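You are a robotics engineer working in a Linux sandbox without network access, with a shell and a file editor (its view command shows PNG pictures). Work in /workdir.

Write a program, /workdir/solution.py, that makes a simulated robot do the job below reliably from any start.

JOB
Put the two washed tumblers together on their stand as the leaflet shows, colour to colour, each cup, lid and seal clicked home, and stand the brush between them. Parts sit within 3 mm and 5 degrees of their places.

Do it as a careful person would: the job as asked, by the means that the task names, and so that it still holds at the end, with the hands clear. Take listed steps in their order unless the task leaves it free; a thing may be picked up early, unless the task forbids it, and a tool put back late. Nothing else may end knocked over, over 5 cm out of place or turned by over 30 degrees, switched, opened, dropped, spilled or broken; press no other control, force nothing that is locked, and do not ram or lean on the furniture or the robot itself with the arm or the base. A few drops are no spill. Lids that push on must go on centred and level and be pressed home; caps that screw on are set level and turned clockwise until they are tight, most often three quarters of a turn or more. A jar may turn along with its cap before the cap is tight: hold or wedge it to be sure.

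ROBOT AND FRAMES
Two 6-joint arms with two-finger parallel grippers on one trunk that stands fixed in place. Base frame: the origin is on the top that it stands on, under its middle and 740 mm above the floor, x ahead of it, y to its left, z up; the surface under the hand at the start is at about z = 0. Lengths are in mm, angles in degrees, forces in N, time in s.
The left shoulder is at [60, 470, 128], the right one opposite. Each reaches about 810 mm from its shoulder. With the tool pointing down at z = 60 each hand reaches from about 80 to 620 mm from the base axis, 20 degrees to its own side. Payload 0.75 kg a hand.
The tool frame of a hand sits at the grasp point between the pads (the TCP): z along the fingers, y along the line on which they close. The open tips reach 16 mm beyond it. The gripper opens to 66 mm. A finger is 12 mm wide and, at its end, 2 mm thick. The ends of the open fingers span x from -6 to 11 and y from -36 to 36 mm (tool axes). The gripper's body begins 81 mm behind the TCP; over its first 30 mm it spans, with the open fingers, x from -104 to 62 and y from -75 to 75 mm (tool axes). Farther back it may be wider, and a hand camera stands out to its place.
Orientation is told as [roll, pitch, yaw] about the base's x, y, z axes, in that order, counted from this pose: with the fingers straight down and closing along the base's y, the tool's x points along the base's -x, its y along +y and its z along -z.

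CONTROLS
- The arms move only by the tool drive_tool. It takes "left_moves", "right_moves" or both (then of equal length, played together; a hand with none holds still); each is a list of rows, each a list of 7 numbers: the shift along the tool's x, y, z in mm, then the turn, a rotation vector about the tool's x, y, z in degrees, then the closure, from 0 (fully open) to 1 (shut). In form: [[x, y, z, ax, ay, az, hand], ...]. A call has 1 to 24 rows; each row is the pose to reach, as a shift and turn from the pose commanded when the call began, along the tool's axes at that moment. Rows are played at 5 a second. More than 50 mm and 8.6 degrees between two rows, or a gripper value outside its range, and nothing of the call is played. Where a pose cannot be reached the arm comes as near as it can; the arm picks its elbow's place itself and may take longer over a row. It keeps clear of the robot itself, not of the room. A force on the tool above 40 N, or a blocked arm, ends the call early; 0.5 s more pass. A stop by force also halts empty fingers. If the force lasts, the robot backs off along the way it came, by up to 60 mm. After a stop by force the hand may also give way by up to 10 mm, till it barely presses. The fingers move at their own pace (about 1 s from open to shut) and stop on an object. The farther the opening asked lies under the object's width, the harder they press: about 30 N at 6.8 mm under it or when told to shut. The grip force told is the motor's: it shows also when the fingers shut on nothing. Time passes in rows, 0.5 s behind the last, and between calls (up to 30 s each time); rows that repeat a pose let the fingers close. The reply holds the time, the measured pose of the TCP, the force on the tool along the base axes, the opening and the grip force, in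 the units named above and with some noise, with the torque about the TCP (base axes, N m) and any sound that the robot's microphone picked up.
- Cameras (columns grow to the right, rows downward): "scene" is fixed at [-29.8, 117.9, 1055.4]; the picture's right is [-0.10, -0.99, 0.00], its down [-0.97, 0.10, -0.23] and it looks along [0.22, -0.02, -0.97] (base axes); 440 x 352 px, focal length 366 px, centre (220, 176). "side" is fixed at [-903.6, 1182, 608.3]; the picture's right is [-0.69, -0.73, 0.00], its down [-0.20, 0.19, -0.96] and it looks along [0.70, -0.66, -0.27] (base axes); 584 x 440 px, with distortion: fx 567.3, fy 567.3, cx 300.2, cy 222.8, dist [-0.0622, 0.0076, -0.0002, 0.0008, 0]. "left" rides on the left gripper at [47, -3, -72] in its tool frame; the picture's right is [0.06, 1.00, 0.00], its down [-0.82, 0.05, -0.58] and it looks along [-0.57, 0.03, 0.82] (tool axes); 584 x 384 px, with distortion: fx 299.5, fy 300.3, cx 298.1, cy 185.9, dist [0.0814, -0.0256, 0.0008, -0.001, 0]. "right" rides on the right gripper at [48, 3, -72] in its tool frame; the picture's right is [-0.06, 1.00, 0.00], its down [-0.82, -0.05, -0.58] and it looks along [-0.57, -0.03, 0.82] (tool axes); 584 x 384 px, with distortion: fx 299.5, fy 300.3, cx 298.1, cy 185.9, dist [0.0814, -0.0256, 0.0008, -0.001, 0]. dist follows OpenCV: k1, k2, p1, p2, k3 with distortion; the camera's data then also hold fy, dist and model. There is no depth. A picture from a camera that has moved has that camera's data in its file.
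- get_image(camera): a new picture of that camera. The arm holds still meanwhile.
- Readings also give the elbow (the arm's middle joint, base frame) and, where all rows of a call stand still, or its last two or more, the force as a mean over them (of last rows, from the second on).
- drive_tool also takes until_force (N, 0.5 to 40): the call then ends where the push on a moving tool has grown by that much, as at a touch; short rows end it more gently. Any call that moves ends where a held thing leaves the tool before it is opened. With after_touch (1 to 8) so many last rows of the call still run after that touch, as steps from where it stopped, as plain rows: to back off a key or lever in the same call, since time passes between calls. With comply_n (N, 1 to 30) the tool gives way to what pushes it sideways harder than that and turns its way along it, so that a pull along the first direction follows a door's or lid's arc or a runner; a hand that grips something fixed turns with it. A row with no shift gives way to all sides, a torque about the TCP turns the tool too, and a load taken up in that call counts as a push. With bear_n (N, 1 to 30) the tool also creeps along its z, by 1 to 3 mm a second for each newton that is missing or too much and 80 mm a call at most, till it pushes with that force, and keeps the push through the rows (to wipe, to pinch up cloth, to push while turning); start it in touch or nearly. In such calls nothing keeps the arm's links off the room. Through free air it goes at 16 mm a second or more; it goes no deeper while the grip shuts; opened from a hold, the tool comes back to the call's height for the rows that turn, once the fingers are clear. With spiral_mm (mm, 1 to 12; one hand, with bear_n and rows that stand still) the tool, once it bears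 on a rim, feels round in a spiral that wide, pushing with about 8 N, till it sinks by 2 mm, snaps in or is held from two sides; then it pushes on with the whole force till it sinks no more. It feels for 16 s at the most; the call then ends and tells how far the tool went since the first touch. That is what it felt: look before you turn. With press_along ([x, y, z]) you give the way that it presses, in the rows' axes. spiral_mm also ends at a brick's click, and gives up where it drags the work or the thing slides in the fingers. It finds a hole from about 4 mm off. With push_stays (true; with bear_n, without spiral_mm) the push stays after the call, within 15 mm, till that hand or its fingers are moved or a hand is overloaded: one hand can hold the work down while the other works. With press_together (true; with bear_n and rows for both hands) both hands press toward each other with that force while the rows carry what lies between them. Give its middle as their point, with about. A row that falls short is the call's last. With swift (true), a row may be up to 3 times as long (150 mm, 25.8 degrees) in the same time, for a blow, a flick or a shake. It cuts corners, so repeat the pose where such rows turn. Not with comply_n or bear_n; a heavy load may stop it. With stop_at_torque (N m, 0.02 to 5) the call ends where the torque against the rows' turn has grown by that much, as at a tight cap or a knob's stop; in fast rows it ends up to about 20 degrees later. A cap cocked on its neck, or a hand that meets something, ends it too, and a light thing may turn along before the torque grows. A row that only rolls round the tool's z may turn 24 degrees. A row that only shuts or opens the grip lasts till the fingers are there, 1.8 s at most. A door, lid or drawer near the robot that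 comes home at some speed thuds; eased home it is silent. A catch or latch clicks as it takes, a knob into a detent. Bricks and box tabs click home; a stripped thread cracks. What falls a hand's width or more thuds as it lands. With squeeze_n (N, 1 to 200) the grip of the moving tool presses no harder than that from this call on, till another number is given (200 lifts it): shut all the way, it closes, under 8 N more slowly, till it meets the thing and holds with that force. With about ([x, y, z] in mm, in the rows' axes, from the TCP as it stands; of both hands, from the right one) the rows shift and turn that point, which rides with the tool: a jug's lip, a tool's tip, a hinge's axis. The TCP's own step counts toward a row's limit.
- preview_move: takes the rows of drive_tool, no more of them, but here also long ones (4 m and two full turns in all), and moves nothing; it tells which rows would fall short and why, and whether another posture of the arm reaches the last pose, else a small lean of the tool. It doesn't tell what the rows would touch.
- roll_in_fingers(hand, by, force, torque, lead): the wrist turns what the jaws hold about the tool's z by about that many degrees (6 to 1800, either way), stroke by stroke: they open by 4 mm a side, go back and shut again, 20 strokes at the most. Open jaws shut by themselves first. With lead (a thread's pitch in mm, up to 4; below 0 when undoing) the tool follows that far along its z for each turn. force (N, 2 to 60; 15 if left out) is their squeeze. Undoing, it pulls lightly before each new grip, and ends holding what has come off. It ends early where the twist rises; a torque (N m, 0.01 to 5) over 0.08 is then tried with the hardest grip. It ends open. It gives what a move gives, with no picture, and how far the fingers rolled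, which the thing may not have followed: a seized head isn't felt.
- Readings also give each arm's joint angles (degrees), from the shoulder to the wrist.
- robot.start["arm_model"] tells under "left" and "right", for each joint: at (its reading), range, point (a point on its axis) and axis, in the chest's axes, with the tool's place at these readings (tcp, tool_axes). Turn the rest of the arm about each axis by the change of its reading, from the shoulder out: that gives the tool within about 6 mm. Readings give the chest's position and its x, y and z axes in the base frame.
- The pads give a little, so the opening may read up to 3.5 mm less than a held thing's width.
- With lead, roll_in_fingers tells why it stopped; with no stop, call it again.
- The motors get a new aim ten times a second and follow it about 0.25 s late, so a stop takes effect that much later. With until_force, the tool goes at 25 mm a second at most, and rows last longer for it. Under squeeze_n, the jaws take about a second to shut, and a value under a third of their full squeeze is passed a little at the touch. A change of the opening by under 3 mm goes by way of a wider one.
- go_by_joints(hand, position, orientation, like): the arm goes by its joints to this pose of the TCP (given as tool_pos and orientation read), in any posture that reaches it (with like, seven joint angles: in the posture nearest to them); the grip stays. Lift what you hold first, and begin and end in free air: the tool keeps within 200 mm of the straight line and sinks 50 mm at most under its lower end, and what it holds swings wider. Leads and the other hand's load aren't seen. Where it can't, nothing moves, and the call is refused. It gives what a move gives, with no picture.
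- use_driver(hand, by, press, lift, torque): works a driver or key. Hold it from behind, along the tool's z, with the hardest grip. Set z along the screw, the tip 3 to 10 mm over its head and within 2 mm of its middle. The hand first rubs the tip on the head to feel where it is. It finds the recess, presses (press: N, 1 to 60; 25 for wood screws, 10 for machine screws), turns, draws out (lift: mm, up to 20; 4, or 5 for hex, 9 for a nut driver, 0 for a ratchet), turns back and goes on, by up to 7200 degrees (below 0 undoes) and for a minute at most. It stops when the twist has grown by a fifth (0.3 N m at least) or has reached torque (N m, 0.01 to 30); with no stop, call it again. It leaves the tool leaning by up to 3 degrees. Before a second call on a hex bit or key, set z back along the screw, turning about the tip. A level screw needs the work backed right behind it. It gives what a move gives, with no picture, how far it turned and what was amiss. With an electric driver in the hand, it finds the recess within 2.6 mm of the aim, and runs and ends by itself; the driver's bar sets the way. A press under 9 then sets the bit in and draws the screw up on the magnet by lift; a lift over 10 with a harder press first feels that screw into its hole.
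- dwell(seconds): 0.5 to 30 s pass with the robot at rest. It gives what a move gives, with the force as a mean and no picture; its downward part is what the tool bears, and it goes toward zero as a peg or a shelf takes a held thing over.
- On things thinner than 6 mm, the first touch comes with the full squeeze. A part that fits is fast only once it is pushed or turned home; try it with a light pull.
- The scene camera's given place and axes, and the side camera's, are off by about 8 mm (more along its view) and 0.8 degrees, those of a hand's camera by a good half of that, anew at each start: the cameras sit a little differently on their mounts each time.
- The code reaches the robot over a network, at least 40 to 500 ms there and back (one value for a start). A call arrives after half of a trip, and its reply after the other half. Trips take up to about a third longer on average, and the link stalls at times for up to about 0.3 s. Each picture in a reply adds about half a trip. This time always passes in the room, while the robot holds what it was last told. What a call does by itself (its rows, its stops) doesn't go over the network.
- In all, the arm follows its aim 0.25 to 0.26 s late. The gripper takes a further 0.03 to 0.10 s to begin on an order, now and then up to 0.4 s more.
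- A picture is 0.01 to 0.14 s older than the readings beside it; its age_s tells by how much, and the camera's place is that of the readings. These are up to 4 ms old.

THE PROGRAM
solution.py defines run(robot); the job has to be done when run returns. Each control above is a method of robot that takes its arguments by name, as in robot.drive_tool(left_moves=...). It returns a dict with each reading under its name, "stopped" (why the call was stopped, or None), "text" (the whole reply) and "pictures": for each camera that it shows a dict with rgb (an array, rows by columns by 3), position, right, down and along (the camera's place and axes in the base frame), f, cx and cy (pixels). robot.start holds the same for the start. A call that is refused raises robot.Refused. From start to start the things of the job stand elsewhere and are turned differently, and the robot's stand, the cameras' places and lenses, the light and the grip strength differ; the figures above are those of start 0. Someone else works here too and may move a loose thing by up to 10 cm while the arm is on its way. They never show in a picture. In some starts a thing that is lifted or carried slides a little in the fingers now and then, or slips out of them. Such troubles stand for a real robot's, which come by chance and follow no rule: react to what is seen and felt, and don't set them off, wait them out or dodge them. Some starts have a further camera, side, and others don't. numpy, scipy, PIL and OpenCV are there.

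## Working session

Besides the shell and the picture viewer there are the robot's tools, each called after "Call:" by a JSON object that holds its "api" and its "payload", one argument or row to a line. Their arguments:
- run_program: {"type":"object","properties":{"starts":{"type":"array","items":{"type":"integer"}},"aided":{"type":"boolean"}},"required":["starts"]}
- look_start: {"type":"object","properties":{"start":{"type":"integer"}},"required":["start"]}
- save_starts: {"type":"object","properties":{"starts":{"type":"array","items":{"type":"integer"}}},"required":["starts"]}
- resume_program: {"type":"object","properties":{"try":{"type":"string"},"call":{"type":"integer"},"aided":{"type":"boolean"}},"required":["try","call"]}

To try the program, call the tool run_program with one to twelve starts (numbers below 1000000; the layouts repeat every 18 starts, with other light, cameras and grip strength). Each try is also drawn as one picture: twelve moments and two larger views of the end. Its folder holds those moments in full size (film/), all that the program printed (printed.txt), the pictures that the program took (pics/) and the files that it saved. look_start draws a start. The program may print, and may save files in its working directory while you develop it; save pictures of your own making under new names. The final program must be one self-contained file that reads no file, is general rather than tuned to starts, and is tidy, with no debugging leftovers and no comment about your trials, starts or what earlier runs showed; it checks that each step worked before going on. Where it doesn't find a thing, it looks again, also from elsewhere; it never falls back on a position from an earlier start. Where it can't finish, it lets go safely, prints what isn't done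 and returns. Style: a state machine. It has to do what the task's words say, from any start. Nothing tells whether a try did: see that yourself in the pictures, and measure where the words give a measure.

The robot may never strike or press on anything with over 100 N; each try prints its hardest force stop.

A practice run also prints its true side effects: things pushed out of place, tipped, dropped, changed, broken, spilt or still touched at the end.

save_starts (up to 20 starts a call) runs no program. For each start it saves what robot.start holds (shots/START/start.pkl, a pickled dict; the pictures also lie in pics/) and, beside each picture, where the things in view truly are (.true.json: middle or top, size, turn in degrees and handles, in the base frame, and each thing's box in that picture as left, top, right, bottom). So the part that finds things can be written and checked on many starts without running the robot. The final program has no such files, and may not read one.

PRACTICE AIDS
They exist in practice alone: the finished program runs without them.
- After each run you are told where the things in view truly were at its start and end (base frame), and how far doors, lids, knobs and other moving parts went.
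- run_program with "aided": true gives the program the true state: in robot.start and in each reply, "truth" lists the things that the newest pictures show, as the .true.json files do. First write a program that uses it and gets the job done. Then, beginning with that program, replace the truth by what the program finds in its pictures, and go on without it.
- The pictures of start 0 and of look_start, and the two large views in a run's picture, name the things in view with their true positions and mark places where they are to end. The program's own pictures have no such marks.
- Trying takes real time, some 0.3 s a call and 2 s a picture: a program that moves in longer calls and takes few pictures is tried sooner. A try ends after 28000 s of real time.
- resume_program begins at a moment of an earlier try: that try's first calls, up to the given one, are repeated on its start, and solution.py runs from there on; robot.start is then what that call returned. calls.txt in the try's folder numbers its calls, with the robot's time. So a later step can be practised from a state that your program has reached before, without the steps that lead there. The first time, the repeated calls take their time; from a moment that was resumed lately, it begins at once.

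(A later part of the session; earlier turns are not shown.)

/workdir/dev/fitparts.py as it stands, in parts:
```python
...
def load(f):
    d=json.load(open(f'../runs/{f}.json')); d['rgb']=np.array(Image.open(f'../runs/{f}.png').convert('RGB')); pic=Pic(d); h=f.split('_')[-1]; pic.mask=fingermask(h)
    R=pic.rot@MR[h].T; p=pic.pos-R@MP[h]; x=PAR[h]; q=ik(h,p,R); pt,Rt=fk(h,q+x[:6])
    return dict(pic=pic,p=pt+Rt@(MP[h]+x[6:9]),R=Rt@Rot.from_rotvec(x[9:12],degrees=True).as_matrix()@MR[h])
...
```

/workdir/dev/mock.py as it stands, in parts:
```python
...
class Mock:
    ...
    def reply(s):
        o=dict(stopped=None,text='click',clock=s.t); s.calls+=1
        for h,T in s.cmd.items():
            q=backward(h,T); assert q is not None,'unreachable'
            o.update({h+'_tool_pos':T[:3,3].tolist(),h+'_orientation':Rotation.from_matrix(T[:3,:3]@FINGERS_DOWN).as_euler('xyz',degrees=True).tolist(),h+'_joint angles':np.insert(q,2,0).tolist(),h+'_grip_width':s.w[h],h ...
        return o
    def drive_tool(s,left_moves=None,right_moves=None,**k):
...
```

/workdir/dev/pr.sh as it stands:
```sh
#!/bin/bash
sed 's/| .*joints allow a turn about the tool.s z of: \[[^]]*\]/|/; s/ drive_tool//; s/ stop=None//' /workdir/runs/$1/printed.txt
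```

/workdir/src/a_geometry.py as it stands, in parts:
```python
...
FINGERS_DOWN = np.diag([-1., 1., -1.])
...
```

```bash
cd /workdir; python3 - <<'E'
import pickle
L=pickle.load(open('runs/010_start1/log.pkl','rb'))
for n,k,kw,r in L:
    if n in (186,242): print(n,k,kw); print(r['text']); print(r.keys())
for n,k,kw,r in L:
    if n in (247,248): print(n,k, r.get('truth'))
E
head -5 runs/010_start1/calls.txt; dev/pr.sh 010_start3 | grep -v "^    look" | cut -c1-150 | sed -n '/approach teal cup/,$p'
```

```text
186 drive_tool {'left_moves': [[3.4712008869426256, 0.2311511363803902, 3.7254125124832314, -0.08066909134867978, 0.837277494765555, 0.021476598087599937, 1.0]]}
clock: 305.1
left_tool_pos: [318.1, 113.3, 133.6]
left_orientation: [-0.1, -17.9, -50.0]
left_contact_force: [0.0, -1.6, 14.9]
left_ft_torque: [-0.2, -0.13, -0.04]
left_grip_width: 57.1
left_gripper_force: 30.0
left_joint angles: [54.7, 6.8, 0.0, 101.7, -1.7, 53.7, 5.4]
left_elbow: [115.1, 393.1, 419.1]
right_tool_pos: [373.4, -46.0, 225.2]
right_orientation: [0.2, -25.0, 104.3]
right_contact_force: [-0.5, 0.2, 0.0]
right_ft_torque: [-0.01, -0.01, -0.01]
right_grip_width: 66.1
right_gripper_force: 0.1
right_joint angles: [45.7, 24.9, 0.0, 59.1, 21.4, 83.0, -58.9]
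right_elbow: [186.0, -341.0, 374.9]
left joints allow a turn about the tool's z of: [180.0, -170.0]
chest position: [-0.1, 0.1, 127.9]
chest axes: [[1.0, 0.0, 0.0002], [0.0, 1.0, 0.0001], [-0.0002, -0.0001, 1.0]]
heard: snap, pop
dict_keys(['stopped', 'text', 'clock', 'left_tool_pos', 'left_orientation', 'left_contact_force', 'left_ft_torque', 'left_grip_width', 'left_gripper_force', 'left_joint angles', 'left_elbow', 'right_tool_pos', 'right_orientation', 'right_contact_force', 'right_ft_torque', 'right_grip_width', 'right_gripper_force', 'right_joint angles', 'right_elbow', "left joints allow a turn about the tool's z of", 'chest position', 'chest axes', 'heard', 'truth'])
242 drive_tool {'left_moves': [[0.8833032588789393, 0.09130252699657149, 3.8780640300611253, -0.0729045831639039, 0.5754479802654461, 0.011573700407353608, 1.0]]}
clock: 399.3
left_tool_pos: [318.9, 114.4, 151.3]
left_orientation: [0.8, 1.0, -48.8]
left_contact_force: [0.4, -2.3, 11.0]
left_ft_torque: [0.09, 0.03, 0.02]
left_grip_width: 25.8
left_gripper_force: 30.0
left_joint angles: [54.3, 17.5, 0.0, 81.2, -0.7, 82.4, 5.5]
left_elbow: [146.0, 350.8, 395.9]
right_tool_pos: [368.9, -47.8, 244.6]
right_orientation: [-0.6, -24.9, 104.3]
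right_contact_force: [-0.5, -0.9, -0.8]
right_ft_torque: [-0.05, 0.02, -0.01]
right_grip_width: 66.1
right_gripper_force: 0.1
right_joint angles: [46.1, 24.0, 0.0, 56.9, 20.7, 85.3, -57.3]
right_elbow: [181.9, -343.1, 377.9]
left joints allow a turn about the tool's z of: [180.0, -170.0]
chest position: [-0.1, 0.1, 127.9]
chest axes: [[1.0, 0.0, 0.0001], [0.0, 1.0, 0.0], [-0.0001, 0.0, 1.0]]
heard: pop
dict_keys(['stopped', 'text', 'clock', 'left_tool_pos', 'left_orientation', 'left_contact_force', 'left_ft_torque', 'left_grip_width', 'left_gripper_force', 'left_joint angles', 'left_elbow', 'right_tool_pos', 'right_orientation', 'right_contact_force', 'right_ft_torque', 'right_grip_width', 'right_gripper_force', 'right_joint angles', 'right_elbow', "left joints allow a turn about the tool's z of", 'chest position', 'chest axes', 'heard', 'truth'])
247 drive_tool [{'name': 'tumbler stand', 'centre': [316.0, 57.0, 29.0], 'size': [200.0, 96.0, 57.0], 'yaw': -94.0, 'tilt': 0, 'foot_top_z': [0.0, 57.0]}, {'name': 'teal silicone boot', 'centre': [314.0, 114.0, 27.0], 'size': [59.0, 59.0, 30.0], 'yaw': 43.0, 'tilt': 0, 'foot_top_z': [12.0, 42.0]}, {'name': 'teal straw', 'centre': [270.0, -390.0, 18.0], 'size': [8.0, 8.0, 170.0], 'yaw': -72.0, 'tilt': 90, 'foot_top_z': [13.0, 23.0]}, {'name': 'orange silicone boot', 'centre': [306.0, 2.0, 27.0], 'size': [59.0, 59.0, 30.0], 'yaw': -132.0, 'tilt': 0, 'foot_top_z': [12.0, 42.0]}, {'name': 'orange straw', 'centre': [242.0, -306.0, 18.0], 'size': [8.0, 8.0, 170.0], 'yaw': -72.0, 'tilt': 90, 'foot_top_z': [13.0, 23.0]}, {'name': 'straw brush', 'centre': [274.0, -341.0, 19.0], 'size': [10.0, 10.0, 174.0], 'yaw': -72.0, 'tilt': 90, 'foot_top_z': [13.0, 24.0]}, {'name': 'teal tumbler', 'centre': [314.0, 114.0, 69.0], 'size': [58.0, 58.0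, 105.0], 'yaw': -126.0, 'tilt': 0, 'foot_top_z': [16.0, 121.0]}, {'name': 'teal tumbler lid', 'centre': [314.0, 114.0, 123.0], 'size': [59.0, 59.0, 22.0], 'yaw': -124.0, 'tilt': 0, 'foot_top_z': [112.0, 134.0]}, {'name': 'teal straw seal', 'centre': [314.0, 114.0, 136.0], 'size': [27.0, 27.0, 19.0], 'yaw': -15.0, 'tilt': 0, 'foot_top_z': [126.0, 145.0]}, {'name': 'orange tumbler', 'centre': [305.0, 1.0, 69.0], 'size': [58.0, 58.0, 105.0], 'yaw': -118.0, 'tilt': 0, 'foot_top_z': [16.0, 121.0]}, {'name': 'orange tumbler lid', 'centre': [305.0, 1.0, 123.0], 'size': [59.0, 59.0, 22.0], 'yaw': 96.0, 'tilt': 0, 'foot_top_z': [112.0, 134.0]}, {'name': 'orange straw seal', 'centre': [346.0, -102.0, 10.0], 'size': [27.0, 27.0, 19.0], 'yaw': -141.0, 'tilt': 0, 'foot_top_z': [0.0, 19.0]}, {'name': 'leaflet', 'centre': [613.0, 54.0, 133.0], 'size': [420.0, 193.0, 265.0], 'yaw': -91.0, 'tilt': 0, 'foot_top_z': [0.0, 265.0]}, {'name': 'straw rest', 'centre': [256.0, -348.0, 10.0], 'size': [130.0, 90.0, 19.0], 'yaw': -72.0, 'tilt': 0, 'foot_top_z': [0.0, 19.0]}]
248 get_image [{'name': 'tumbler stand', 'centre': [316.0, 57.0, 29.0], 'size': [200.0, 96.0, 57.0], 'yaw': -94.0, 'tilt': 0, 'foot_top_z': [0.0, 57.0]}, {'name': 'teal silicone boot', 'centre': [314.0, 114.0, 27.0], 'size': [59.0, 59.0, 30.0], 'yaw': 43.0, 'tilt': 0, 'foot_top_z': [12.0, 42.0]}, {'name': 'teal straw', 'centre': [270.0, -390.0, 18.0], 'size': [8.0, 8.0, 170.0], 'yaw': -72.0, 'tilt': 90, 'foot_top_z': [13.0, 23.0]}, {'name': 'orange silicone boot', 'centre': [306.0, 2.0, 27.0], 'size': [59.0, 59.0, 30.0], 'yaw': -132.0, 'tilt': 0, 'foot_top_z': [12.0, 42.0]}, {'name': 'orange straw', 'centre': [242.0, -306.0, 18.0], 'size': [8.0, 8.0, 170.0], 'yaw': -72.0, 'tilt': 90, 'foot_top_z': [13.0, 23.0]}, {'name': 'straw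 brush', 'centre': [274.0, -341.0, 19.0], 'size': [10.0, 10.0, 174.0], 'yaw': -72.0, 'tilt': 90, 'foot_top_z': [13.0, 24.0]}, {'name': 'teal tumbler', 'centre': [314.0, 114.0, 69.0], 'size': [58.0, 58.0, 105.0], 'yaw': -126.0, 'tilt': 0, 'foot_top_z': [16.0, 121.0]}, {'name': 'teal tumbler lid', 'centre': [314.0, 114.0, 123.0], 'size': [59.0, 59.0, 22.0], 'yaw': -124.0, 'tilt': 0, 'foot_top_z': [112.0, 134.0]}, {'name': 'teal straw seal', 'centre': [314.0, 114.0, 136.0], 'size': [27.0, 27.0, 19.0], 'yaw': -15.0, 'tilt': 0, 'foot_top_z': [126.0, 145.0]}, {'name': 'orange tumbler', 'centre': [305.0, 1.0, 69.0], 'size': [58.0, 58.0, 105.0], 'yaw': -118.0, 'tilt': 0, 'foot_top_z': [16.0, 121.0]}, {'name': 'orange tumbler lid', 'centre': [305.0, 1.0, 123.0], 'size': [59.0, 59.0, 22.0], 'yaw': 96.0, 'tilt': 0, 'foot_top_z': [112.0, 134.0]}, {'name': 'orange straw seal', 'centre': [346.0, -102.0, 10.0], 'size': [27.0, 27.0, 19.0], 'yaw': -141.0, 'tilt': 0, 'foot_top_z': [0.0, 19.0]}, {'name': 'leaflet', 'centre': [613.0, 54.0, 133.0], 'size': [420.0, 193.0, 265.0], 'yaw': -91.0, 'tilt': 0, 'foot_top_z': [0.0, 265.0]}, {'name': 'straw rest', 'centre': [256.0, -348.0, 10.0], 'size': [130.0, 90.0, 19.0], 'yaw': -72.0, 'tilt': 0, 'foot_top_z': [0.0, 19.0]}]
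1 3.8 s go_by_joints
2 8.3 s drive_tool
3 8.6 s get_image
4 11.9 s drive_tool
5 12.3 s get_image
  [65 t101] approach teal cup left lean 20 cost 4 spot None
  [67 t106] grasp teal cup
      #68 t107.7 left z130.9 F[2.6, -2.7, 0.1] w66.0 g0.0 |
      #69 t108.5 left z125.1 F[3.5, -3.3, 0.2] w66.0 g0.0 |
      #70 t110.0 left z99.8 F[0.3, 0.2, 0.6] w66.0 g0.0 |
      #71 t111.4 left z102.5 F[-0.3, 0.2, -1.4] w66.0 g0.0 |
      #72 t112.8 left z104.4 F[0.9, -0.5, -0.2] w56.3 g32.7 |
      #73 t114.2 left z135.5 F[1.1, -0.2, -2.2] w56.3 g33.4 |
  [73 t114] carry teal cup
  [76 t126] aim teal cup
  [83 t131] insert teal cup
      part vs seat [ 0.44  1.13 37.85] axis [-0.22 -0.43]
      #84 t132.2 left z141.2 F[4.1, -5.8, 0.4] w56.3 g33.0 |
      #85 t133.2 left z135.1 F[2.7, -5.4, -0.7] w56.3 g33.5 |
      #86 t134.2 left z131.0 F[4.0, -5.1, -0.2] w56.3 g32.9 |
      #87 t135.8 left z120.2 F[0.5, -0.8, 2.2] w56.3 g32.8 | / heard: snap
      #88 t137.0 left z120.1 F[2.7, -4.8, 0.9] w56.3 g32.5 |
      #89 t137.8 left z120.3 F[1.5, -3.5, 1.1] w56.3 g32.9 |
      #90 t138.6 left z120.0 F[1.4, -2.4, 4.7] w56.4 g32.6 |
      #91 t139.4 left z120.0 F[3.2, -6.5, 8.8] w56.3 g32.7 |
      #92 t140.2 left z119.8 F[2.8, -4.2, 8.9] w56.4 g32.7 |
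      #93 t140.9 left z119.9 F[4.5, -7.7, 13.9] w56.3 g33.0 |
      #94 t141.7 left z120.0 F[1.0, -2.1, 2.0] w56.3 g32.7 |
  [94 t142] release teal cup
      part vs seat [ 0.44  1.13 37.85] axis [-0.22 -0.43]
      #95 t142.9 left z118.5 F[1.4, -3.8, 1.0] w66.0 g0.1 |
      #96 t144.5 left z158.0 F[-2.6, 3.8, -1.5] w66.0 g0.0 |
  [96 t144] check teal cup
  [98 t144] choose teal cup
  [98 t144] prepare orange cup
  [98 t144] approach orange cup left lean 42 cost 14 spot None
  [100 t150] grasp orange cup
      #101 t151.7 left z124.8 F[-0.1, -1.3, 0.3] w66.0 g0.0 |
      #102 t153.1 left z100.9 F[0.0, -0.2, 2.3] w66.0 g0.2 |
      #103 t154.3 left z100.3 F[-0.7, 0.1, 5.5] w57.2 g32.5 |
      #104 t155.9 left z143.5 F[0.6, -0.8, -2.8] w57.2 g33.0 |
  [104 t156] carry orange cup
  [108 t171] aim orange cup
  [115 t177] insert orange cup
      part vs seat [ 1.46 -1.44 40.9 ] axis [-0.14 -0.23]
      #116 t178.5 left z138.3 F[1.8, -3.8, -1.1] w57.2 g32.9 |
      #117 t179.5 left z131.0 F[2.9, -7.0, -0.2] w57.2 g33.5 |
      #118 t180.5 left z127.7 F[3.6, -5.7, 0.1] w57.2 g32.4 |
      #119 t182.1 left z117.8 F[-1.8, 2.1, 1.7] w57.2 g32.9 |
      #120 t183.1 left z117.9 F[-0.7, 4.0, -1.4] w57.2 g32.9 |
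      #121 t183.9 left z117.1 F[-2.5, 3.6, 3.1] w57.3 g32.5 | / heard: snap
      #122 t184.7 left z116.8 F[-2.1, 3.3, 8.1] w57.2 g32.6 |
      #123 t185.4 left z116.7 F[-0.2, 0.6, 12.3] w57.2 g32.4 |
      #124 t186.4 left z116.6 F[1.8, -3.1, 15.6] w57.2 g32.5 |
      #125 t187.2 left z116.2 F[1.0, -3.9, 21.1] w57.3 g33.2 |
orange cup: row 1 steps farther than a row can; nothing moved
  [126 t187] recover orange cup
  [126 t187] aim orange cup
  [133 t196] insert orange cup
      part vs seat [ 0.03 -0.75 -0.17] axis [-0.34  0.51]
      #134 t196.8 left z135.2 F[-0.1, 0.4, -1.6] w57.2 g32.7 |
      #135 t197.8 left z128.5 F[0.5, -2.7, -1.0] w57.2 g32.4 |
      #136 t198.8 left z130.0 F[-2.0, 3.7, -1.5] w57.2 g32.6 |
      #137 t200.2 left z127.1 F[0.3, -1.8, 9.1] w57.2 g32.3 |
      #138 t201.8 left z159.6 F[-1.6, 6.0, -2.7] w57.2 g32.4 |
orange cup: it does not go in
  [138 t202] recover orange cup
  [138 t202] aim orange cup
  [142 t205] insert orange cup
      part vs seat [ 2.49 -2.06 43.22] axis [-0.88  1.45]
      #143 t206.3 left z136.1 F[3.6, -8.1, -1.4] w57.2 g32.4 |
      #144 t207.3 left z132.3 F[3.5, -7.5, -1.0] w57.2 g32.5 |
      #145 t208.2 left z126.3 F[3.3, -7.7, -0.2] w57.2 g32.4 |
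      #146 t209.2 left z122.3 F[3.4, -7.2, -1.1] w57.2 g32.6 |
      #147 t210.6 left z116.3 F[-0.9, 1.7, 1.2] w57.2 g32.8 |
      #148 t211.4 left z116.2 F[1.7, -2.8, 7.7] w57.2 g32.1 |
      #149 t212.2 left z116.3 F[0.1, -1.0, 9.8] w57.2 g32.0 |
      #150 t213.0 left z116.3 F[-0.1, -1.0, 13.7] w57.2 g32.5 |
      #151 t213.8 left z116.2 F[3.8, -6.3, 18.8] w57.2 g32.6 |
      #152 t214.6 left z115.8 F[1.7, -5.1, 20.4] w57.2 g32.8 |
orange cup: row 1 steps farther than a row can; nothing moved
  [153 t215] recover orange cup
  [153 t215] aim orange cup
  [160 t222] insert orange cup
      part vs seat [-0.14 -0.87 -0.43] axis [-0.38  0.77]
      #161 t222.8 left z135.0 F[0.4, -2.0, -2.8] w57.1 g31.7 |
      #162 t223.8 left z131.5 F[4.3, -6.6, -1.2] w57.1 g32.2 |
      #163 t224.8 left z124.5 F[1.5, -3.4, -1.6] w57.1 g32.6 |
      #164 t226.0 left z121.1 F[1.5, -4.3, -1.8] w57.1 g32.5 |
      #165 t227.4 left z115.8 F[-1.0, 0.1, 2.6] w57.1 g31.7 |
      #166 t228.2 left z115.7 F[0.0, -1.5, 6.3] w57.1 g32.5 |
      #167 t228.9 left z115.6 F[2.3, -4.1, 10.8] w57.1 g32.2 |
      #168 t229.7 left z115.5 F[2.1, -4.3, 15.3] w57.1 g32.7 |
      #169 t230.6 left z115.5 F[0.9, -2.5, 15.6] w57.1 g32.5 |
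      #170 t231.4 left z112.2 F[2.5, -2.2, 18.6] w57.3 g32.7 |
orange cup: row 1 steps farther than a row can; nothing moved
  [171 t231] recover orange cup
  [171 t231] aim orange cup
orange cup: the left hand cannot reach its goal
  [173 t231] recover orange cup
  [173 t231] aim orange cup
orange cup: the left hand cannot reach its goal
  [175 t231] recover orange cup
  [175 t231] aim orange cup
  [179 t238] insert orange cup
      part vs seat [-0.36 -1.29 -0.46] axis [-0.93  0.96]
      #180 t238.6 left z136.7 F[3.3, -7.8, -1.2] w56.9 g32.0 |
      #181 t239.6 left z132.9 F[1.7, -3.0, -2.7] w56.9 g31.7 |
      #182 t240.7 left z128.2 F[1.1, -4.0, -2.3] w56.9 g32.3 |
      #183 t241.6 left z122.8 F[3.5, -6.9, 1.3] w56.9 g31.6 |
orange cup: the left hand cannot reach its goal
  [183 t242] recover orange cup
cpu 25 clock 241.6 calls 183 looks 40
```

```bash
cd /workdir
cat src/a_geometry.py > solution.py; cat >> solution.py <<'E'

def run(robot):
    s=robot.start; side='left' if s['left_gripper_force']>10 else 'right'
    st={'r':s}
    def R(): return Rotation.from_euler('xyz',st['r'][side+'_orientation'],degrees=True).as_matrix()@FINGERS_DOWN
    def mv(d,rot=(0,0,0),n=1,tag='',g=1.,**k):
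        v=R().T@np.array(d,float); w=R().T@np.array(rot,float)
        r=st['r']=robot.drive_tool(**{side+'_moves':[[*(v*i/n).tolist(),*(w*i/n).tolist(),g] for i in range(1,n+1)]},**k)
        print(tag,d,rot,r[side+'_tool_pos'],r[side+'_orientation'],'F',r[side+'_contact_force'],r[side+'_ft_torque'],r.get('heard',''))
    def see(tag):
        r=robot.get_image(camera='scene'); c='teal' if side=='left' else 'orange'
        print('  SEE',tag,[(t['name'].split()[-1],t['centre'],t['tilt'],t['foot_top_z']) for t in r['truth'] if t['name'].startswith(c) and abs(t['centre'][0]-310)<25 and t['centre'][1]>-50])
    see('start')
    for i in range(4): mv((0,0,4),n=2,tag='lift')
    see('lifted')
    for i in range(4): mv((0,0,-4),n=2,tag='down')
    see('down')
    for i in range(10): mv((0,0,-1.5),tag='press')
    see('pressed')
    for i in range(5): mv((0,0,3),tag='relax')
    for i in range(4): mv((0,0,4),n=2,tag='lift')
    see('lifted')
    for i in range(4): mv((0,0,-4),n=2,tag='down')
    for i in range(4): mv((0,0,-1.5),tag='press')
    for i in range(5): mv((1.5,0,0),tag='side')
    see('side')
    for i in range(10): mv((-1.5,0,0),tag='side')
    see('side')
    for i in range(5): mv((1.5,0,0),tag='side')
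    for i in range(5): mv((0,0,4),n=2,tag='lift')
    see('lifted')
E
```

```text
(no output)
```

Call:
{"api": "resume_program", "payload": {
  "try": "010_start1",
  "call": 217,
  "aided": true
}}

```text
start 1: the program ran to its end; ended at 424 s after 68 calls; force stops 0; side effects: tu orange lid is still touched; picture: runs/011_start1/film.png
truly, at the start (base frame, mm): tumbler stand middle [316.0, 58.0, 29.0], turned -94.0 degrees; teal silicone boot middle [131.0, -65.0, 15.0], turned 16.0 degrees; teal straw middle [270.0, -390.0, 18.0], turned -72.0 degrees; orange silicone boot middle [434.0, -24.0, 15.0], turned -132.0 degrees; orange straw middle [242.0, -306.0, 18.0], turned -72.0 degrees; straw brush middle [274.0, -341.0, 19.0], turned -72.0 degrees; teal tumbler middle [438.0, 196.0, 53.0], turned -122.0 degrees; teal tumbler lid middle [176.0, 207.0, 11.0], turned -137.0 degrees; teal straw seal middle [358.0, 336.0, 10.0], turned 15.0 degrees; orange tumbler middle [459.0, 291.0, 53.0], turned -91.0 degrees; orange tumbler lid middle [408.0, -189.0, 11.0], turned 67.0 degrees; orange straw seal middle [346.0, -102.0, 10.0], turned -141.0 degrees; leaflet middle [613.0, 54.0, 133.0], turned -91.0 degrees; straw rest middle [256.0, -348.0, 10.0], turned -72.0 degrees
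truly, at the end (base frame, mm): tumbler stand middle [316.0, 57.0, 29.0], turned -94.0 degrees; teal silicone boot middle [314.0, 114.0, 27.0], turned 43.0 degrees; teal straw middle [270.0, -390.0, 18.0], turned -72.0 degrees; orange silicone boot middle [305.0, 1.0, 27.0], turned -134.0 degrees; orange straw middle [242.0, -306.0, 18.0], turned -72.0 degrees; straw brush middle [274.0, -341.0, 19.0], turned -72.0 degrees; teal tumbler middle [314.0, 114.0, 69.0], turned -126.0 degrees; teal tumbler lid middle [314.0, 114.0, 123.0], turned -124.0 degrees; teal straw seal middle [358.0, 336.0, 10.0], turned 15.0 degrees; orange tumbler middle [305.0, 0.0, 80.0], turned -118.0 degrees; orange tumbler lid middle [304.0, -1.0, 135.0], turned 96.0 degrees; orange straw seal middle [346.0, -102.0, 10.0], turned -141.0 degrees; leaflet middle [613.0, 54.0, 133.0], turned -91.0 degrees; straw rest middle [256.0, -348.0, 10.0], turned -72.0 degrees
('lid', [306.0, 1.0, 124.0], 1, [112.0, 135.0])]
side (-1.5, 0, 0) (0, 0, 0) [311.3, 2.0, 132.2] [-4.4, -8.0, 74.3] F [-3.0, -3.2, 1.3] [-0.05, 0.14, 0.0] 
side (-1.5, 0, 0) (0, 0, 0) [311.4, 2.1, 132.2] [-4.4, -8.0, 74.3] F [-3.4, -2.7, 1.6] [-0.08, 0.14, -0.01] 
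side (-1.5, 0, 0) (0, 0, 0) [311.4, 2.1, 132.2] [-4.4, -8.0, 74.3] F [-1.5, -1.9, 3.0] [-0.06, 0.13, -0.01] 
side (-1.5, 0, 0) (0, 0, 0) [311.4, 2.2, 132.1] [-4.4, -8.0, 74.2] F [-0.1, 1.0, 3.5] [-0.13, 0.17, -0.03] 
side (-1.5, 0, 0) (0, 0, 0) [311.3, 2.3, 132.0] [-4.4, -8.0, 74.1] F [0.6, 1.8, 3.4] [-0.03, 0.11, 0.0] 
side (-1.5, 0, 0) (0, 0, 0) [311.4, 2.3, 131.0] [-4.4, -8.1, 74.1] F [0.3, 3.3, 5.3] [-0.1, 0.11, 0.0] 
side (-1.5, 0, 0) (0, 0, 0) [311.3, 2.4, 131.0] [-4.5, -8.2, 74.0] F [2.2, 2.8, 7.7] [-0.11, 0.13, -0.02] 
side (-1.5, 0, 0) (0, 0, 0) [310.9, 2.0, 131.1] [-4.6, -8.4, 73.9] F [3.1, 4.2, 6.7] [-0.03, 0.04, 0.01] 
side (-1.5, 0, 0) (0, 0, 0) [310.5, 2.1, 131.2] [-4.7, -8.4, 73.8] F [3.0, 3.8, 6.2] [-0.04, 0.03, 0.05] 
side (-1.5, 0, 0) (0, 0, 0) [310.1, 1.7, 131.3] [-4.7, -8.5, 73.8] F [3.5, 5.1, 6.7] [0.07, -0.02, 0.02] 
  SEE side [('boot', [306.0, 2.0, 27.0], 0, [12.0, 42.0]), ('tumbler', [306.0, 2.0, 69.0], 1, [16.0, 121.0]), ('lid', [305.0, 1.0, 123.0], 1, [112.0, 135.0])]
side (1.5, 0, 0) (0, 0, 0) [309.8, 1.3, 131.7] [-4.7, -8.5, 73.8] F [2.8, 2.4, 4.3] [0.06, -0.02, 0.01] 
side (1.5, 0, 0) (0, 0, 0) [309.7, 1.2, 131.8] [-4.7, -8.4, 73.8] F [0.6, -0.5, 2.9] [0.14, -0.06, 0.01] 
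side (1.5, 0, 0) (0, 0, 0) [309.6, 1.1, 131.8] [-4.7, -8.4, 73.8] F [0.2, 0.1, 1.2] [0.14, -0.06, 0.0] 
side (1.5, 0, 0) (0, 0, 0) [309.5, 1.0, 131.9] [-4.7, -8.3, 73.9] F [-0.3, -0.1, 0.1] [0.15, -0.08, -0.04] 
side (1.5, 0, 0) (0, 0, 0) [309.5, 0.9, 131.9] [-4.7, -8.2, 74.0] F [-1.6, -2.9, 0.1] [0.15, -0.09, 0.02] 
lift (0, 0, 4) (0, 0, 0) [309.3, 0.0, 132.0] [-4.6, -7.6, 74.1] F [-2.4, -3.0, -3.0] [0.15, -0.09, 0.01] 
lift (0, 0, 4) (0, 0, 0) [309.4, -0.3, 134.2] [-4.6, -7.4, 74.1] F [-1.9, -2.2, -3.3] [0.09, -0.1, 0.01] 
lift (0, 0, 4) (0, 0, 0) [309.4, -0.7, 135.6] [-4.5, -7.2, 74.1] F [-1.9, -2.7, -4.0] [0.17, -0.08, 0.0] 
lift (0, 0, 4) (0, 0, 0) [309.7, -0.6, 139.6] [-4.5, -7.2, 74.1] F [-1.1, -2.2, -3.7] [0.08, -0.08, 0.02] 
lift (0, 0, 4) (0, 0, 0) [309.4, -0.5, 142.8] [-4.5, -7.1, 74.0] F [-0.3, -1.3, -3.3] [0.12, -0.11, -0.02] 
  SEE lifted [('boot', [305.0, 1.0, 27.0], 1, [12.0, 43.0]), ('tumbler', [305.0, 0.0, 80.0], 1, [27.0, 133.0]), ('lid', [304.0, -1.0, 135.0], 1, [123.0, 146.0])]
```

Call:
{"api": "resume_program", "payload": {
  "try": "010_start1",
  "call": 245,
  "aided": true
}}

```text
start 1: the program ran to its end; ended at 472 s after 68 calls; force stops 0; side effects: tu teal seal is still touched; picture: runs/012_start1/film.png
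truly, at the start (base frame, mm): tumbler stand middle [316.0, 58.0, 29.0], turned -94.0 degrees; teal silicone boot middle [131.0, -65.0, 15.0], turned 16.0 degrees; teal straw middle [270.0, -390.0, 18.0], turned -72.0 degrees; orange silicone boot middle [434.0, -24.0, 15.0], turned -132.0 degrees; orange straw middle [242.0, -306.0, 18.0], turned -72.0 degrees; straw brush middle [274.0, -341.0, 19.0], turned -72.0 degrees; teal tumbler middle [438.0, 196.0, 53.0], turned -122.0 degrees; teal tumbler lid middle [176.0, 207.0, 11.0], turned -137.0 degrees; teal straw seal middle [358.0, 336.0, 10.0], turned 15.0 degrees; orange tumbler middle [459.0, 291.0, 53.0], turned -91.0 degrees; orange tumbler lid middle [408.0, -189.0, 11.0], turned 67.0 degrees; orange straw seal middle [346.0, -102.0, 10.0], turned -141.0 degrees; leaflet middle [613.0, 54.0, 133.0], turned -91.0 degrees; straw rest middle [256.0, -348.0, 10.0], turned -72.0 degrees
truly, at the end (base frame, mm): tumbler stand middle [316.0, 57.0, 29.0], turned -94.0 degrees; teal silicone boot middle [313.0, 114.0, 27.0], turned 41.0 degrees; teal straw middle [270.0, -390.0, 18.0], turned -72.0 degrees; orange silicone boot middle [306.0, 2.0, 27.0], turned -132.0 degrees; orange straw middle [242.0, -306.0, 18.0], turned -72.0 degrees; straw brush middle [274.0, -341.0, 19.0], turned -72.0 degrees; teal tumbler middle [314.0, 114.0, 69.0], turned -126.0 degrees; teal tumbler lid middle [314.0, 114.0, 123.0], turned -124.0 degrees; teal straw seal middle [312.0, 116.0, 148.0], turned -15.0 degrees; orange tumbler middle [305.0, 1.0, 69.0], turned -118.0 degrees; orange tumbler lid middle [305.0, 1.0, 123.0], turned 96.0 degrees; orange straw seal middle [346.0, -102.0, 10.0], turned -141.0 degrees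; leaflet middle [613.0, 54.0, 133.0], turned -91.0 degrees; straw rest middle [256.0, -348.0, 10.0], turned -72.0 degrees
, -0.01] 
side (-1.5, 0, 0) (0, 0, 0) [321.4, 112.6, 151.2] [0.3, 0.3, -49.2] F [-0.7, 0.5, 3.2] [0.07, 0.04, 0.02] 
side (-1.5, 0, 0) (0, 0, 0) [321.3, 112.6, 151.1] [0.3, 0.3, -49.1] F [0.4, -0.3, 4.0] [0.1, 0.04, -0.02] 
side (-1.5, 0, 0) (0, 0, 0) [321.3, 112.6, 151.1] [0.3, 0.3, -49.0] F [0.9, -1.6, 5.7] [0.15, 0.05, 0.0] 
side (-1.5, 0, 0) (0, 0, 0) [321.2, 112.7, 151.0] [0.3, 0.2, -49.0] F [2.3, -1.4, 7.4] [0.16, 0.01, 0.0] 
side (-1.5, 0, 0) (0, 0, 0) [320.7, 112.8, 151.0] [0.4, 0.1, -48.9] F [2.1, -3.2, 8.3] [0.13, -0.05, -0.01] 
side (-1.5, 0, 0) (0, 0, 0) [320.2, 113.1, 151.0] [0.4, 0.0, -48.8] F [3.2, -3.7, 6.7] [0.09, -0.09, -0.01] 
side (-1.5, 0, 0) (0, 0, 0) [319.1, 113.6, 151.3] [0.4, -0.1, -48.8] F [3.1, -2.3, 7.0] [0.06, -0.12, -0.01] 
side (-1.5, 0, 0) (0, 0, 0) [318.8, 113.7, 151.3] [0.5, -0.1, -48.7] F [3.6, -2.9, 7.1] [0.09, -0.09, -0.02] 
side (-1.5, 0, 0) (0, 0, 0) [318.1, 114.2, 151.2] [0.5, -0.1, -48.6] F [3.2, -3.6, 7.4] [0.11, -0.12, -0.03] 
  SEE side [('boot', [315.0, 113.0, 27.0], 0, [12.0, 42.0]), ('tumbler', [314.0, 114.0, 69.0], 1, [15.0, 122.0]), ('lid', [314.0, 115.0, 123.0], 1, [111.0, 135.0]), ('seal', [313.0, 115.0, 136.0], 1, [126.0, 146.0])]
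side (1.5, 0, 0) (0, 0, 0) [317.9, 114.1, 151.3] [0.5, -0.2, -48.6] F [2.2, -0.7, 5.3] [0.03, -0.12, -0.01] 
side (1.5, 0, 0) (0, 0, 0) [317.8, 114.1, 151.3] [0.5, -0.2, -48.6] F [1.9, -0.5, 4.0] [0.01, -0.07, 0.0] 
side (1.5, 0, 0) (0, 0, 0) [317.7, 114.1, 151.3] [0.5, -0.1, -48.6] F [0.3, 1.2, 1.9] [-0.02, -0.12, -0.03] 
side (1.5, 0, 0) (0, 0, 0) [317.7, 114.1, 151.3] [0.5, -0.1, -48.7] F [-0.1, -0.4, 3.0] [0.04, -0.07, 0.03] 
side (1.5, 0, 0) (0, 0, 0) [317.8, 114.0, 151.3] [0.5, -0.1, -48.8] F [-2.0, 1.7, 4.2] [-0.02, -0.06, 0.02] 
lift (0, 0, 4) (0, 0, 0) [317.3, 114.9, 151.3] [0.5, 0.7, -48.9] F [-1.4, 2.1, -2.6] [-0.04, -0.08, 0.01] 
lift (0, 0, 4) (0, 0, 0) [317.3, 115.0, 153.4] [0.5, 0.8, -48.9] F [-1.9, 2.0, -2.9] [-0.07, -0.11, -0.02] 
lift (0, 0, 4) (0, 0, 0) [317.4, 114.9, 157.8] [0.6, 0.9, -48.9] F [-1.3, 2.5, -2.5] [-0.07, -0.09, 0.0] 
lift (0, 0, 4) (0, 0, 0) [317.4, 115.1, 159.7] [0.6, 1.1, -48.9] F [-2.1, 1.9, -1.2] [-0.06, -0.08, 0.0] pop
lift (0, 0, 4) (0, 0, 0) [317.3, 115.0, 163.1] [0.6, 1.2, -48.9] F [0.1, 1.1, -1.4] [-0.04, -0.06, -0.01] 
  SEE lifted [('boot', [313.0, 114.0, 27.0], 0, [12.0, 42.0]), ('tumbler', [314.0, 114.0, 69.0], 0, [16.0, 121.0]), ('lid', [314.0, 114.0, 123.0], 0, [112.0, 134.0]), ('seal', [312.0, 116.0, 148.0], 0, [138.0, 157.0])]
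```

```bash
cd /workdir; for r in 011_start1 012_start1; do echo == $r; cat runs/$r/printed.txt | grep -v "^side" | sed 's/ (0, 0, 0)//' | cut -c1-215; grep "^side" runs/$r/printed.txt | grep -n -E "pop|snap"; done
```

```text
== 011_start1
  SEE start [('boot', [306.0, 2.0, 27.0], 0, [12.0, 42.0]), ('tumbler', [305.0, 1.0, 69.0], 0, [16.0, 121.0]), ('lid', [305.0, 1.0, 123.0], 0, [112.0, 134.0])]
lift (0, 0, 4) [309.9, -0.0, 132.9] [-4.3, -7.1, 74.0] F [-0.7, -1.4, -1.1] [0.06, -0.01, 0.01] 
lift (0, 0, 4) [309.6, -0.7, 134.9] [-4.3, -6.9, 74.0] F [0.1, -1.7, -3.6] [0.13, -0.1, 0.02] 
lift (0, 0, 4) [309.6, -0.8, 137.7] [-4.3, -6.8, 74.0] F [-0.3, -1.4, -3.5] [0.15, -0.05, -0.02] 
lift (0, 0, 4) [309.7, -0.9, 141.3] [-4.3, -6.7, 74.0] F [-0.4, -2.4, -4.0] [0.17, -0.09, 0.02] 
  SEE lifted [('boot', [305.0, 1.0, 28.0], 1, [12.0, 43.0]), ('tumbler', [305.0, 0.0, 78.0], 1, [25.0, 131.0]), ('lid', [304.0, -1.0, 133.0], 1, [121.0, 144.0])]
down (0, 0, -4) [310.0, -0.2, 141.8] [-4.3, -6.9, 74.0] F [-0.4, -0.4, -0.9] [-0.1, 0.02, 0.03] 
down (0, 0, -4) [310.6, 1.0, 141.7] [-4.4, -7.4, 74.0] F [-0.5, 2.4, 0.8] [-0.15, 0.07, 0.0] 
down (0, 0, -4) [310.7, 1.0, 138.7] [-4.4, -7.5, 74.1] F [0.3, 1.6, -0.1] [-0.12, 0.11, -0.03] 
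down (0, 0, -4) [310.7, 1.2, 134.9] [-4.4, -7.6, 74.1] F [0.6, 1.1, 0.6] [-0.1, 0.08, 0.06] 
  SEE down [('boot', [306.0, 2.0, 27.0], 0, [12.0, 42.0]), ('tumbler', [306.0, 2.0, 72.0], 1, [19.0, 125.0]), ('lid', [306.0, 1.0, 127.0], 1, [115.0, 138.0])]
press (0, 0, -1.5) [310.8, 1.4, 134.7] [-4.5, -7.6, 74.1] F [0.3, 0.1, -0.3] [-0.14, 0.07, 0.05] 
press (0, 0, -1.5) [310.6, 1.3, 132.8] [-4.5, -7.7, 74.1] F [0.4, 2.0, 2.5] [-0.13, 0.09, -0.02] 
press (0, 0, -1.5) [310.9, 1.7, 132.0] [-4.5, -7.8, 74.2] F [0.2, 1.6, 4.4] [-0.15, 0.12, -0.01] 
press (0, 0, -1.5) [311.0, 2.1, 131.5] [-4.5, -8.0, 74.1] F [1.4, 2.0, 3.1] [-0.12, 0.09, 0.0] 
press (0, 0, -1.5) [310.8, 2.6, 131.4] [-4.5, -8.1, 74.2] F [0.2, 1.7, 4.5] [-0.13, 0.11, -0.01] 
press (0, 0, -1.5) [311.0, 3.3, 131.4] [-4.6, -8.3, 74.2] F [1.0, 3.4, 7.9] [-0.1, 0.17, -0.01] 
press (0, 0, -1.5) [311.0, 3.4, 131.4] [-4.6, -8.6, 74.2] F [0.3, 1.3, 9.4] [-0.09, 0.19, -0.03] 
press (0, 0, -1.5) [311.0, 3.5, 131.4] [-4.6, -8.8, 74.2] F [0.6, 1.4, 10.4] [-0.1, 0.2, -0.01] 
press (0, 0, -1.5) [311.0, 3.7, 131.4] [-4.6, -8.9, 74.2] F [-0.4, 0.1, 11.0] [-0.07, 0.19, -0.02] 
press (0, 0, -1.5) [311.1, 3.8, 131.1] [-4.6, -9.0, 74.2] F [-0.3, 0.4, 11.2] [-0.11, 0.19, -0.02] 
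  SEE pressed [('boot', [306.0, 2.0, 27.0], 0, [12.0, 42.0]), ('tumbler', [306.0, 3.0, 68.0], 1, [15.0, 121.0]), ('lid', [306.0, 4.0, 123.0], 1, [112.0, 134.0])]
relax (0, 0, 3) [311.1, 3.9, 131.1] [-4.6, -9.0, 74.2] F [-0.4, -0.1, 8.7] [0.07, 0.08, 0.02] 
relax (0, 0, 3) [311.0, 2.9, 131.4] [-4.6, -8.7, 74.1] F [0.6, -1.2, 5.3] [0.22, 0.03, -0.01] 
relax (0, 0, 3) [310.7, 1.6, 131.7] [-4.5, -8.3, 74.1] F [-0.6, -1.5, 1.3] [0.17, -0.05, 0.04] 
relax (0, 0, 3) [310.0, 0.3, 132.0] [-4.5, -7.8, 74.1] F [-1.2, -2.1, -1.7] [0.13, -0.06, -0.03] 
relax (0, 0, 3) [309.7, -0.7, 133.0] [-4.4, -7.5, 74.0] F [-1.7, -3.2, -1.2] [0.06, -0.08, 0.0] 
lift (0, 0, 4) [309.7, -1.0, 134.8] [-4.4, -7.4, 74.0] F [-1.0, -2.5, -3.0] [0.15, -0.05, 0.02] 
lift (0, 0, 4) [309.6, -1.0, 138.5] [-4.4, -7.3, 74.0] F [0.1, -2.7, -3.0] [0.17, -0.07, 0.0] 
lift (0, 0, 4) [309.8, -0.7, 141.9] [-4.4, -7.2, 73.9] F [-1.0, -2.0, -2.3] [0.11, -0.06, -0.02] 
lift (0, 0, 4) [309.7, -0.8, 144.9] [-4.4, -7.1, 74.0] F [-1.1, -2.8, -2.8] [0.12, -0.1, -0.01] 
  SEE lifted [('boot', [305.0, 1.0, 27.0], 1, [12.0, 43.0]), ('tumbler', [305.0, 0.0, 82.0], 1, [29.0, 135.0]), ('lid', [305.0, -1.0, 137.0], 1, [125.0, 148.0])]
down (0, 0, -4) [310.0, -0.3, 145.2] [-4.4, -7.3, 74.0] F [1.1, 0.9, -2.4] [-0.07, 0.05, -0.01] 
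down (0, 0, -4) [310.7, 0.8, 143.6] [-4.5, -7.7, 74.0] F [0.2, 0.9, 0.1] [-0.1, 0.05, 0.0] 
down (0, 0, -4) [310.7, 0.8, 141.8] [-4.5, -7.8, 74.0] F [-0.4, 0.7, 0.7] [-0.11, 0.1, -0.01] 
down (0, 0, -4) [310.8, 1.2, 137.2] [-4.5, -7.9, 74.1] F [0.8, 1.6, -0.5] [-0.07, 0.03, -0.02] 
press (0, 0, -1.5) [310.8, 1.2, 136.8] [-4.5, -7.9, 74.1] F [0.5, 0.1, -0.6] [-0.04, 0.05, -0.02] 
press (0, 0, -1.5) [310.5, 0.8, 134.5] [-4.5, -7.9, 74.1] F [0.3, 1.0, -0.3] [-0.09, 0.03, 0.0] 
press (0, 0, -1.5) [310.7, 1.1, 134.3] [-4.5, -8.0, 74.1] F [-0.1, 0.1, 0.4] [-0.11, 0.08, -0.03] 
press (0, 0, -1.5) [310.7, 1.3, 133.9] [-4.5, -8.0, 74.1] F [-0.3, -0.2, 0.7] [-0.13, 0.08, 0.01] 
  SEE side [('boot', [306.0, 2.0, 27.0], 0, [12.0, 42.0]), ('tumbler', [307.0, 2.0, 69.0], 1, [16.0, 122.0]), ('lid', [306.0, 1.0, 124.0], 1, [112.0, 135.0])]
  SEE side [('boot', [306.0, 2.0, 27.0], 0, [12.0, 42.0]), ('tumbler', [306.0, 2.0, 69.0], 1, [16.0, 121.0]), ('lid', [305.0, 1.0, 123.0], 1, [112.0, 135.0])]
lift (0, 0, 4) [309.3, 0.0, 132.0] [-4.6, -7.6, 74.1] F [-2.4, -3.0, -3.0] [0.15, -0.09, 0.01] 
lift (0, 0, 4) [309.4, -0.3, 134.2] [-4.6, -7.4, 74.1] F [-1.9, -2.2, -3.3] [0.09, -0.1, 0.01] 
lift (0, 0, 4) [309.4, -0.7, 135.6] [-4.5, -7.2, 74.1] F [-1.9, -2.7, -4.0] [0.17, -0.08, 0.0] 
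lift (0, 0, 4) [309.7, -0.6, 139.6] [-4.5, -7.2, 74.1] F [-1.1, -2.2, -3.7] [0.08, -0.08, 0.02] 
lift (0, 0, 4) [309.4, -0.5, 142.8] [-4.5, -7.1, 74.0] F [-0.3, -1.3, -3.3] [0.12, -0.11, -0.02] 
  SEE lifted [('boot', [305.0, 1.0, 27.0], 1, [12.0, 43.0]), ('tumbler', [305.0, 0.0, 80.0], 1, [27.0, 133.0]), ('lid', [304.0, -1.0, 135.0], 1, [123.0, 146.0])]
== 012_start1
  SEE start [('boot', [314.0, 114.0, 27.0], 0, [12.0, 42.0]), ('tumbler', [314.0, 115.0, 69.0], 1, [16.0, 121.0]), ('lid', [314.0, 115.0, 123.0], 1, [112.0, 135.0]), ('seal', [314.0, 115.0, 136.0], 1, [126.0, 145.0]
lift (0, 0, 4) [318.0, 115.1, 152.0] [0.8, 1.3, -48.8] F [-1.2, 1.7, -2.9] [-0.14, -0.08, 0.0] 
lift (0, 0, 4) [317.9, 115.5, 154.7] [0.9, 1.4, -48.8] F [-0.4, 1.1, -4.8] [-0.14, -0.11, 0.01] 
lift (0, 0, 4) [317.9, 115.3, 158.2] [0.9, 1.5, -48.8] F [-0.3, 0.7, -4.1] [-0.1, -0.08, 0.01] 
lift (0, 0, 4) [318.0, 115.1, 161.3] [0.9, 1.6, -48.8] F [0.3, 0.0, -3.7] [-0.12, -0.09, 0.01] 
  SEE lifted [('boot', [313.0, 114.0, 27.0], 1, [12.0, 43.0]), ('tumbler', [313.0, 115.0, 79.0], 1, [26.0, 132.0]), ('lid', [313.0, 116.0, 134.0], 1, [122.0, 145.0]), ('seal', [313.0, 116.0, 146.0], 1, [136.0, 156.0
down (0, 0, -4) [318.4, 114.7, 161.9] [0.9, 1.4, -48.8] F [-0.2, 0.4, -1.5] [0.1, 0.05, 0.03] 
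down (0, 0, -4) [319.1, 113.8, 159.8] [0.8, 1.0, -48.8] F [1.4, -1.5, -0.5] [0.09, 0.04, -0.02] 
down (0, 0, -4) [319.0, 113.7, 157.6] [0.8, 0.9, -48.8] F [1.3, -1.0, 0.1] [0.07, 0.04, 0.03] 
down (0, 0, -4) [319.2, 113.5, 154.9] [0.8, 0.8, -48.9] F [0.1, -0.2, 1.2] [0.12, 0.11, 0.0] 
  SEE down [('boot', [315.0, 112.0, 27.0], 0, [12.0, 42.0]), ('tumbler', [315.0, 113.0, 72.0], 1, [19.0, 125.0]), ('lid', [314.0, 114.0, 127.0], 1, [115.0, 139.0]), ('seal', [314.0, 114.0, 139.0], 1, [129.0, 149.0])
press (0, 0, -1.5) [319.0, 113.8, 152.9] [0.8, 0.7, -48.9] F [0.8, -1.2, 1.7] [0.1, 0.08, -0.02] 
press (0, 0, -1.5) [319.1, 113.5, 152.0] [0.8, 0.7, -48.9] F [1.5, -1.2, 2.1] [0.13, 0.07, 0.01] 
press (0, 0, -1.5) [319.4, 113.2, 151.9] [0.8, 0.6, -48.9] F [0.4, -0.3, 2.9] [0.19, 0.1, 0.0] 
press (0, 0, -1.5) [319.7, 112.7, 151.3] [0.7, 0.3, -48.9] F [2.1, -1.6, 7.2] [0.19, 0.1, 0.0] 
press (0, 0, -1.5) [320.1, 112.2, 151.1] [0.7, 0.1, -48.9] F [0.3, -2.1, 8.3] [0.25, 0.0, 0.03] 
press (0, 0, -1.5) [320.3, 111.7, 150.9] [0.7, -0.1, -48.9] F [2.4, -2.6, 10.8] [0.2, 0.01, 0.03] 
press (0, 0, -1.5) [320.3, 111.8, 150.9] [0.6, -0.4, -48.9] F [0.9, -0.7, 11.1] [0.27, -0.02, 0.02] 
press (0, 0, -1.5) [320.4, 111.6, 150.8] [0.5, -0.6, -48.9] F [0.7, -1.2, 12.8] [0.26, -0.05, -0.01] 
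press (0, 0, -1.5) [320.4, 111.4, 150.8] [0.5, -0.8, -48.9] F [0.9, -1.2, 13.1] [0.24, -0.03, -0.04] 
press (0, 0, -1.5) [320.5, 111.2, 150.7] [0.4, -1.0, -48.9] F [-0.8, -0.4, 14.4] [0.26, 0.01, 0.0] 
  SEE pressed [('boot', [315.0, 112.0, 27.0], 0, [12.0, 42.0]), ('tumbler', [315.0, 112.0, 68.0], 0, [16.0, 121.0]), ('lid', [316.0, 112.0, 123.0], 0, [112.0, 134.0]), ('seal', [316.0, 112.0, 135.0], 1, [126.0, 145.
relax (0, 0, 3) [320.5, 111.2, 150.7] [0.4, -1.0, -48.9] F [-0.1, -0.3, 11.2] [0.05, -0.15, 0.03] 
relax (0, 0, 3) [319.8, 112.2, 151.0] [0.4, -0.6, -48.9] F [-0.3, 0.5, 5.9] [-0.04, -0.12, 0.0] 
relax (0, 0, 3) [319.0, 113.5, 151.3] [0.4, -0.2, -49.0] F [-0.7, 0.9, 3.0] [-0.07, -0.12, -0.02] 
relax (0, 0, 3) [318.0, 114.6, 151.6] [0.5, 0.4, -49.0] F [-1.1, 1.4, -0.6] [-0.1, -0.16, 0.0] 
relax (0, 0, 3) [317.7, 115.0, 152.8] [0.5, 0.6, -49.0] F [-1.7, 2.1, -2.6] [-0.08, -0.09, -0.01] 
lift (0, 0, 4) [317.7, 115.3, 156.3] [0.5, 0.8, -49.0] F [-1.1, 2.8, -2.4] [-0.04, -0.05, 0.02] 
lift (0, 0, 4) [317.6, 115.2, 158.6] [0.5, 1.0, -49.0] F [-1.8, 3.5, -2.8] [-0.03, -0.03, 0.0] 
lift (0, 0, 4) [317.6, 115.3, 161.8] [0.5, 1.1, -49.0] F [-0.8, 2.0, -3.0] [-0.07, -0.08, 0.0] 
lift (0, 0, 4) [317.6, 115.4, 164.5] [0.5, 1.2, -49.0] F [-1.3, 1.1, -3.7] [-0.1, -0.1, -0.03] 
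  SEE lifted [('boot', [313.0, 114.0, 27.0], 1, [12.0, 43.0]), ('tumbler', [313.0, 115.0, 82.0], 1, [29.0, 135.0]), ('lid', [313.0, 116.0, 137.0], 1, [125.0, 148.0]), ('seal', [313.0, 116.0, 149.0], 1, [140.0, 159.0
down (0, 0, -4) [318.0, 114.6, 164.8] [0.5, 1.0, -49.0] F [-1.8, 0.3, -0.8] [0.09, 0.02, 0.02] 
down (0, 0, -4) [319.1, 113.4, 163.8] [0.5, 0.6, -49.0] F [0.3, -0.3, -0.1] [0.13, 0.07, -0.03] 
down (0, 0, -4) [319.0, 113.4, 160.8] [0.5, 0.5, -49.0] F [0.5, 0.7, 0.4] [0.13, 0.04, 0.0] 
down (0, 0, -4) [318.9, 113.6, 157.2] [0.4, 0.4, -49.0] F [0.5, 0.4, 0.6] [0.13, 0.05, 0.0] 
press (0, 0, -1.5) [319.1, 113.6, 155.9] [0.4, 0.3, -49.0] F [-0.6, 0.9, 0.2] [0.11, 0.06, 0.01] 
press (0, 0, -1.5) [318.9, 113.7, 154.0] [0.4, 0.3, -49.0] F [-0.1, 0.6, 0.3] [0.16, 0.06, 0.0] 
press (0, 0, -1.5) [318.9, 113.6, 153.2] [0.4, 0.3, -49.0] F [-0.2, 0.0, 0.3] [0.09, 0.03, 0.02] 
press (0, 0, -1.5) [319.1, 113.4, 152.3] [0.4, 0.2, -49.0] F [0.5, 0.2, 1.8] [0.15, 0.08, 0.02] 
  SEE side [('boot', [315.0, 112.0, 27.0], 0, [12.0, 42.0]), ('tumbler', [316.0, 113.0, 69.0], 1, [16.0, 122.0]), ('lid', [316.0, 113.0, 123.0], 1, [112.0, 135.0]), ('seal', [316.0, 113.0, 136.0], 1, [126.0, 146.0])
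  SEE side [('boot', [315.0, 113.0, 27.0], 0, [12.0, 42.0]), ('tumbler', [314.0, 114.0, 69.0], 1, [15.0, 122.0]), ('lid', [314.0, 115.0, 123.0], 1, [111.0, 135.0]), ('seal', [313.0, 115.0, 136.0], 1, [126.0, 146.0])
lift (0, 0, 4) [317.3, 114.9, 151.3] [0.5, 0.7, -48.9] F [-1.4, 2.1, -2.6] [-0.04, -0.08, 0.01] 
lift (0, 0, 4) [317.3, 115.0, 153.4] [0.5, 0.8, -48.9] F [-1.9, 2.0, -2.9] [-0.07, -0.11, -0.02] 
lift (0, 0, 4) [317.4, 114.9, 157.8] [0.6, 0.9, -48.9] F [-1.3, 2.5, -2.5] [-0.07, -0.09, 0.0] 
lift (0, 0, 4) [317.4, 115.1, 159.7] [0.6, 1.1, -48.9] F [-2.1, 1.9, -1.2] [-0.06, -0.08, 0.0] pop
lift (0, 0, 4) [317.3, 115.0, 163.1] [0.6, 1.2, -48.9] F [0.1, 1.1, -1.4] [-0.04, -0.06, -0.01] 
  SEE lifted [('boot', [313.0, 114.0, 27.0], 0, [12.0, 42.0]), ('tumbler', [314.0, 114.0, 69.0], 0, [16.0, 121.0]), ('lid', [314.0, 114.0, 123.0], 0, [112.0, 134.0]), ('seal', [312.0, 116.0, 148.0], 0, [138.0, 157.0
```

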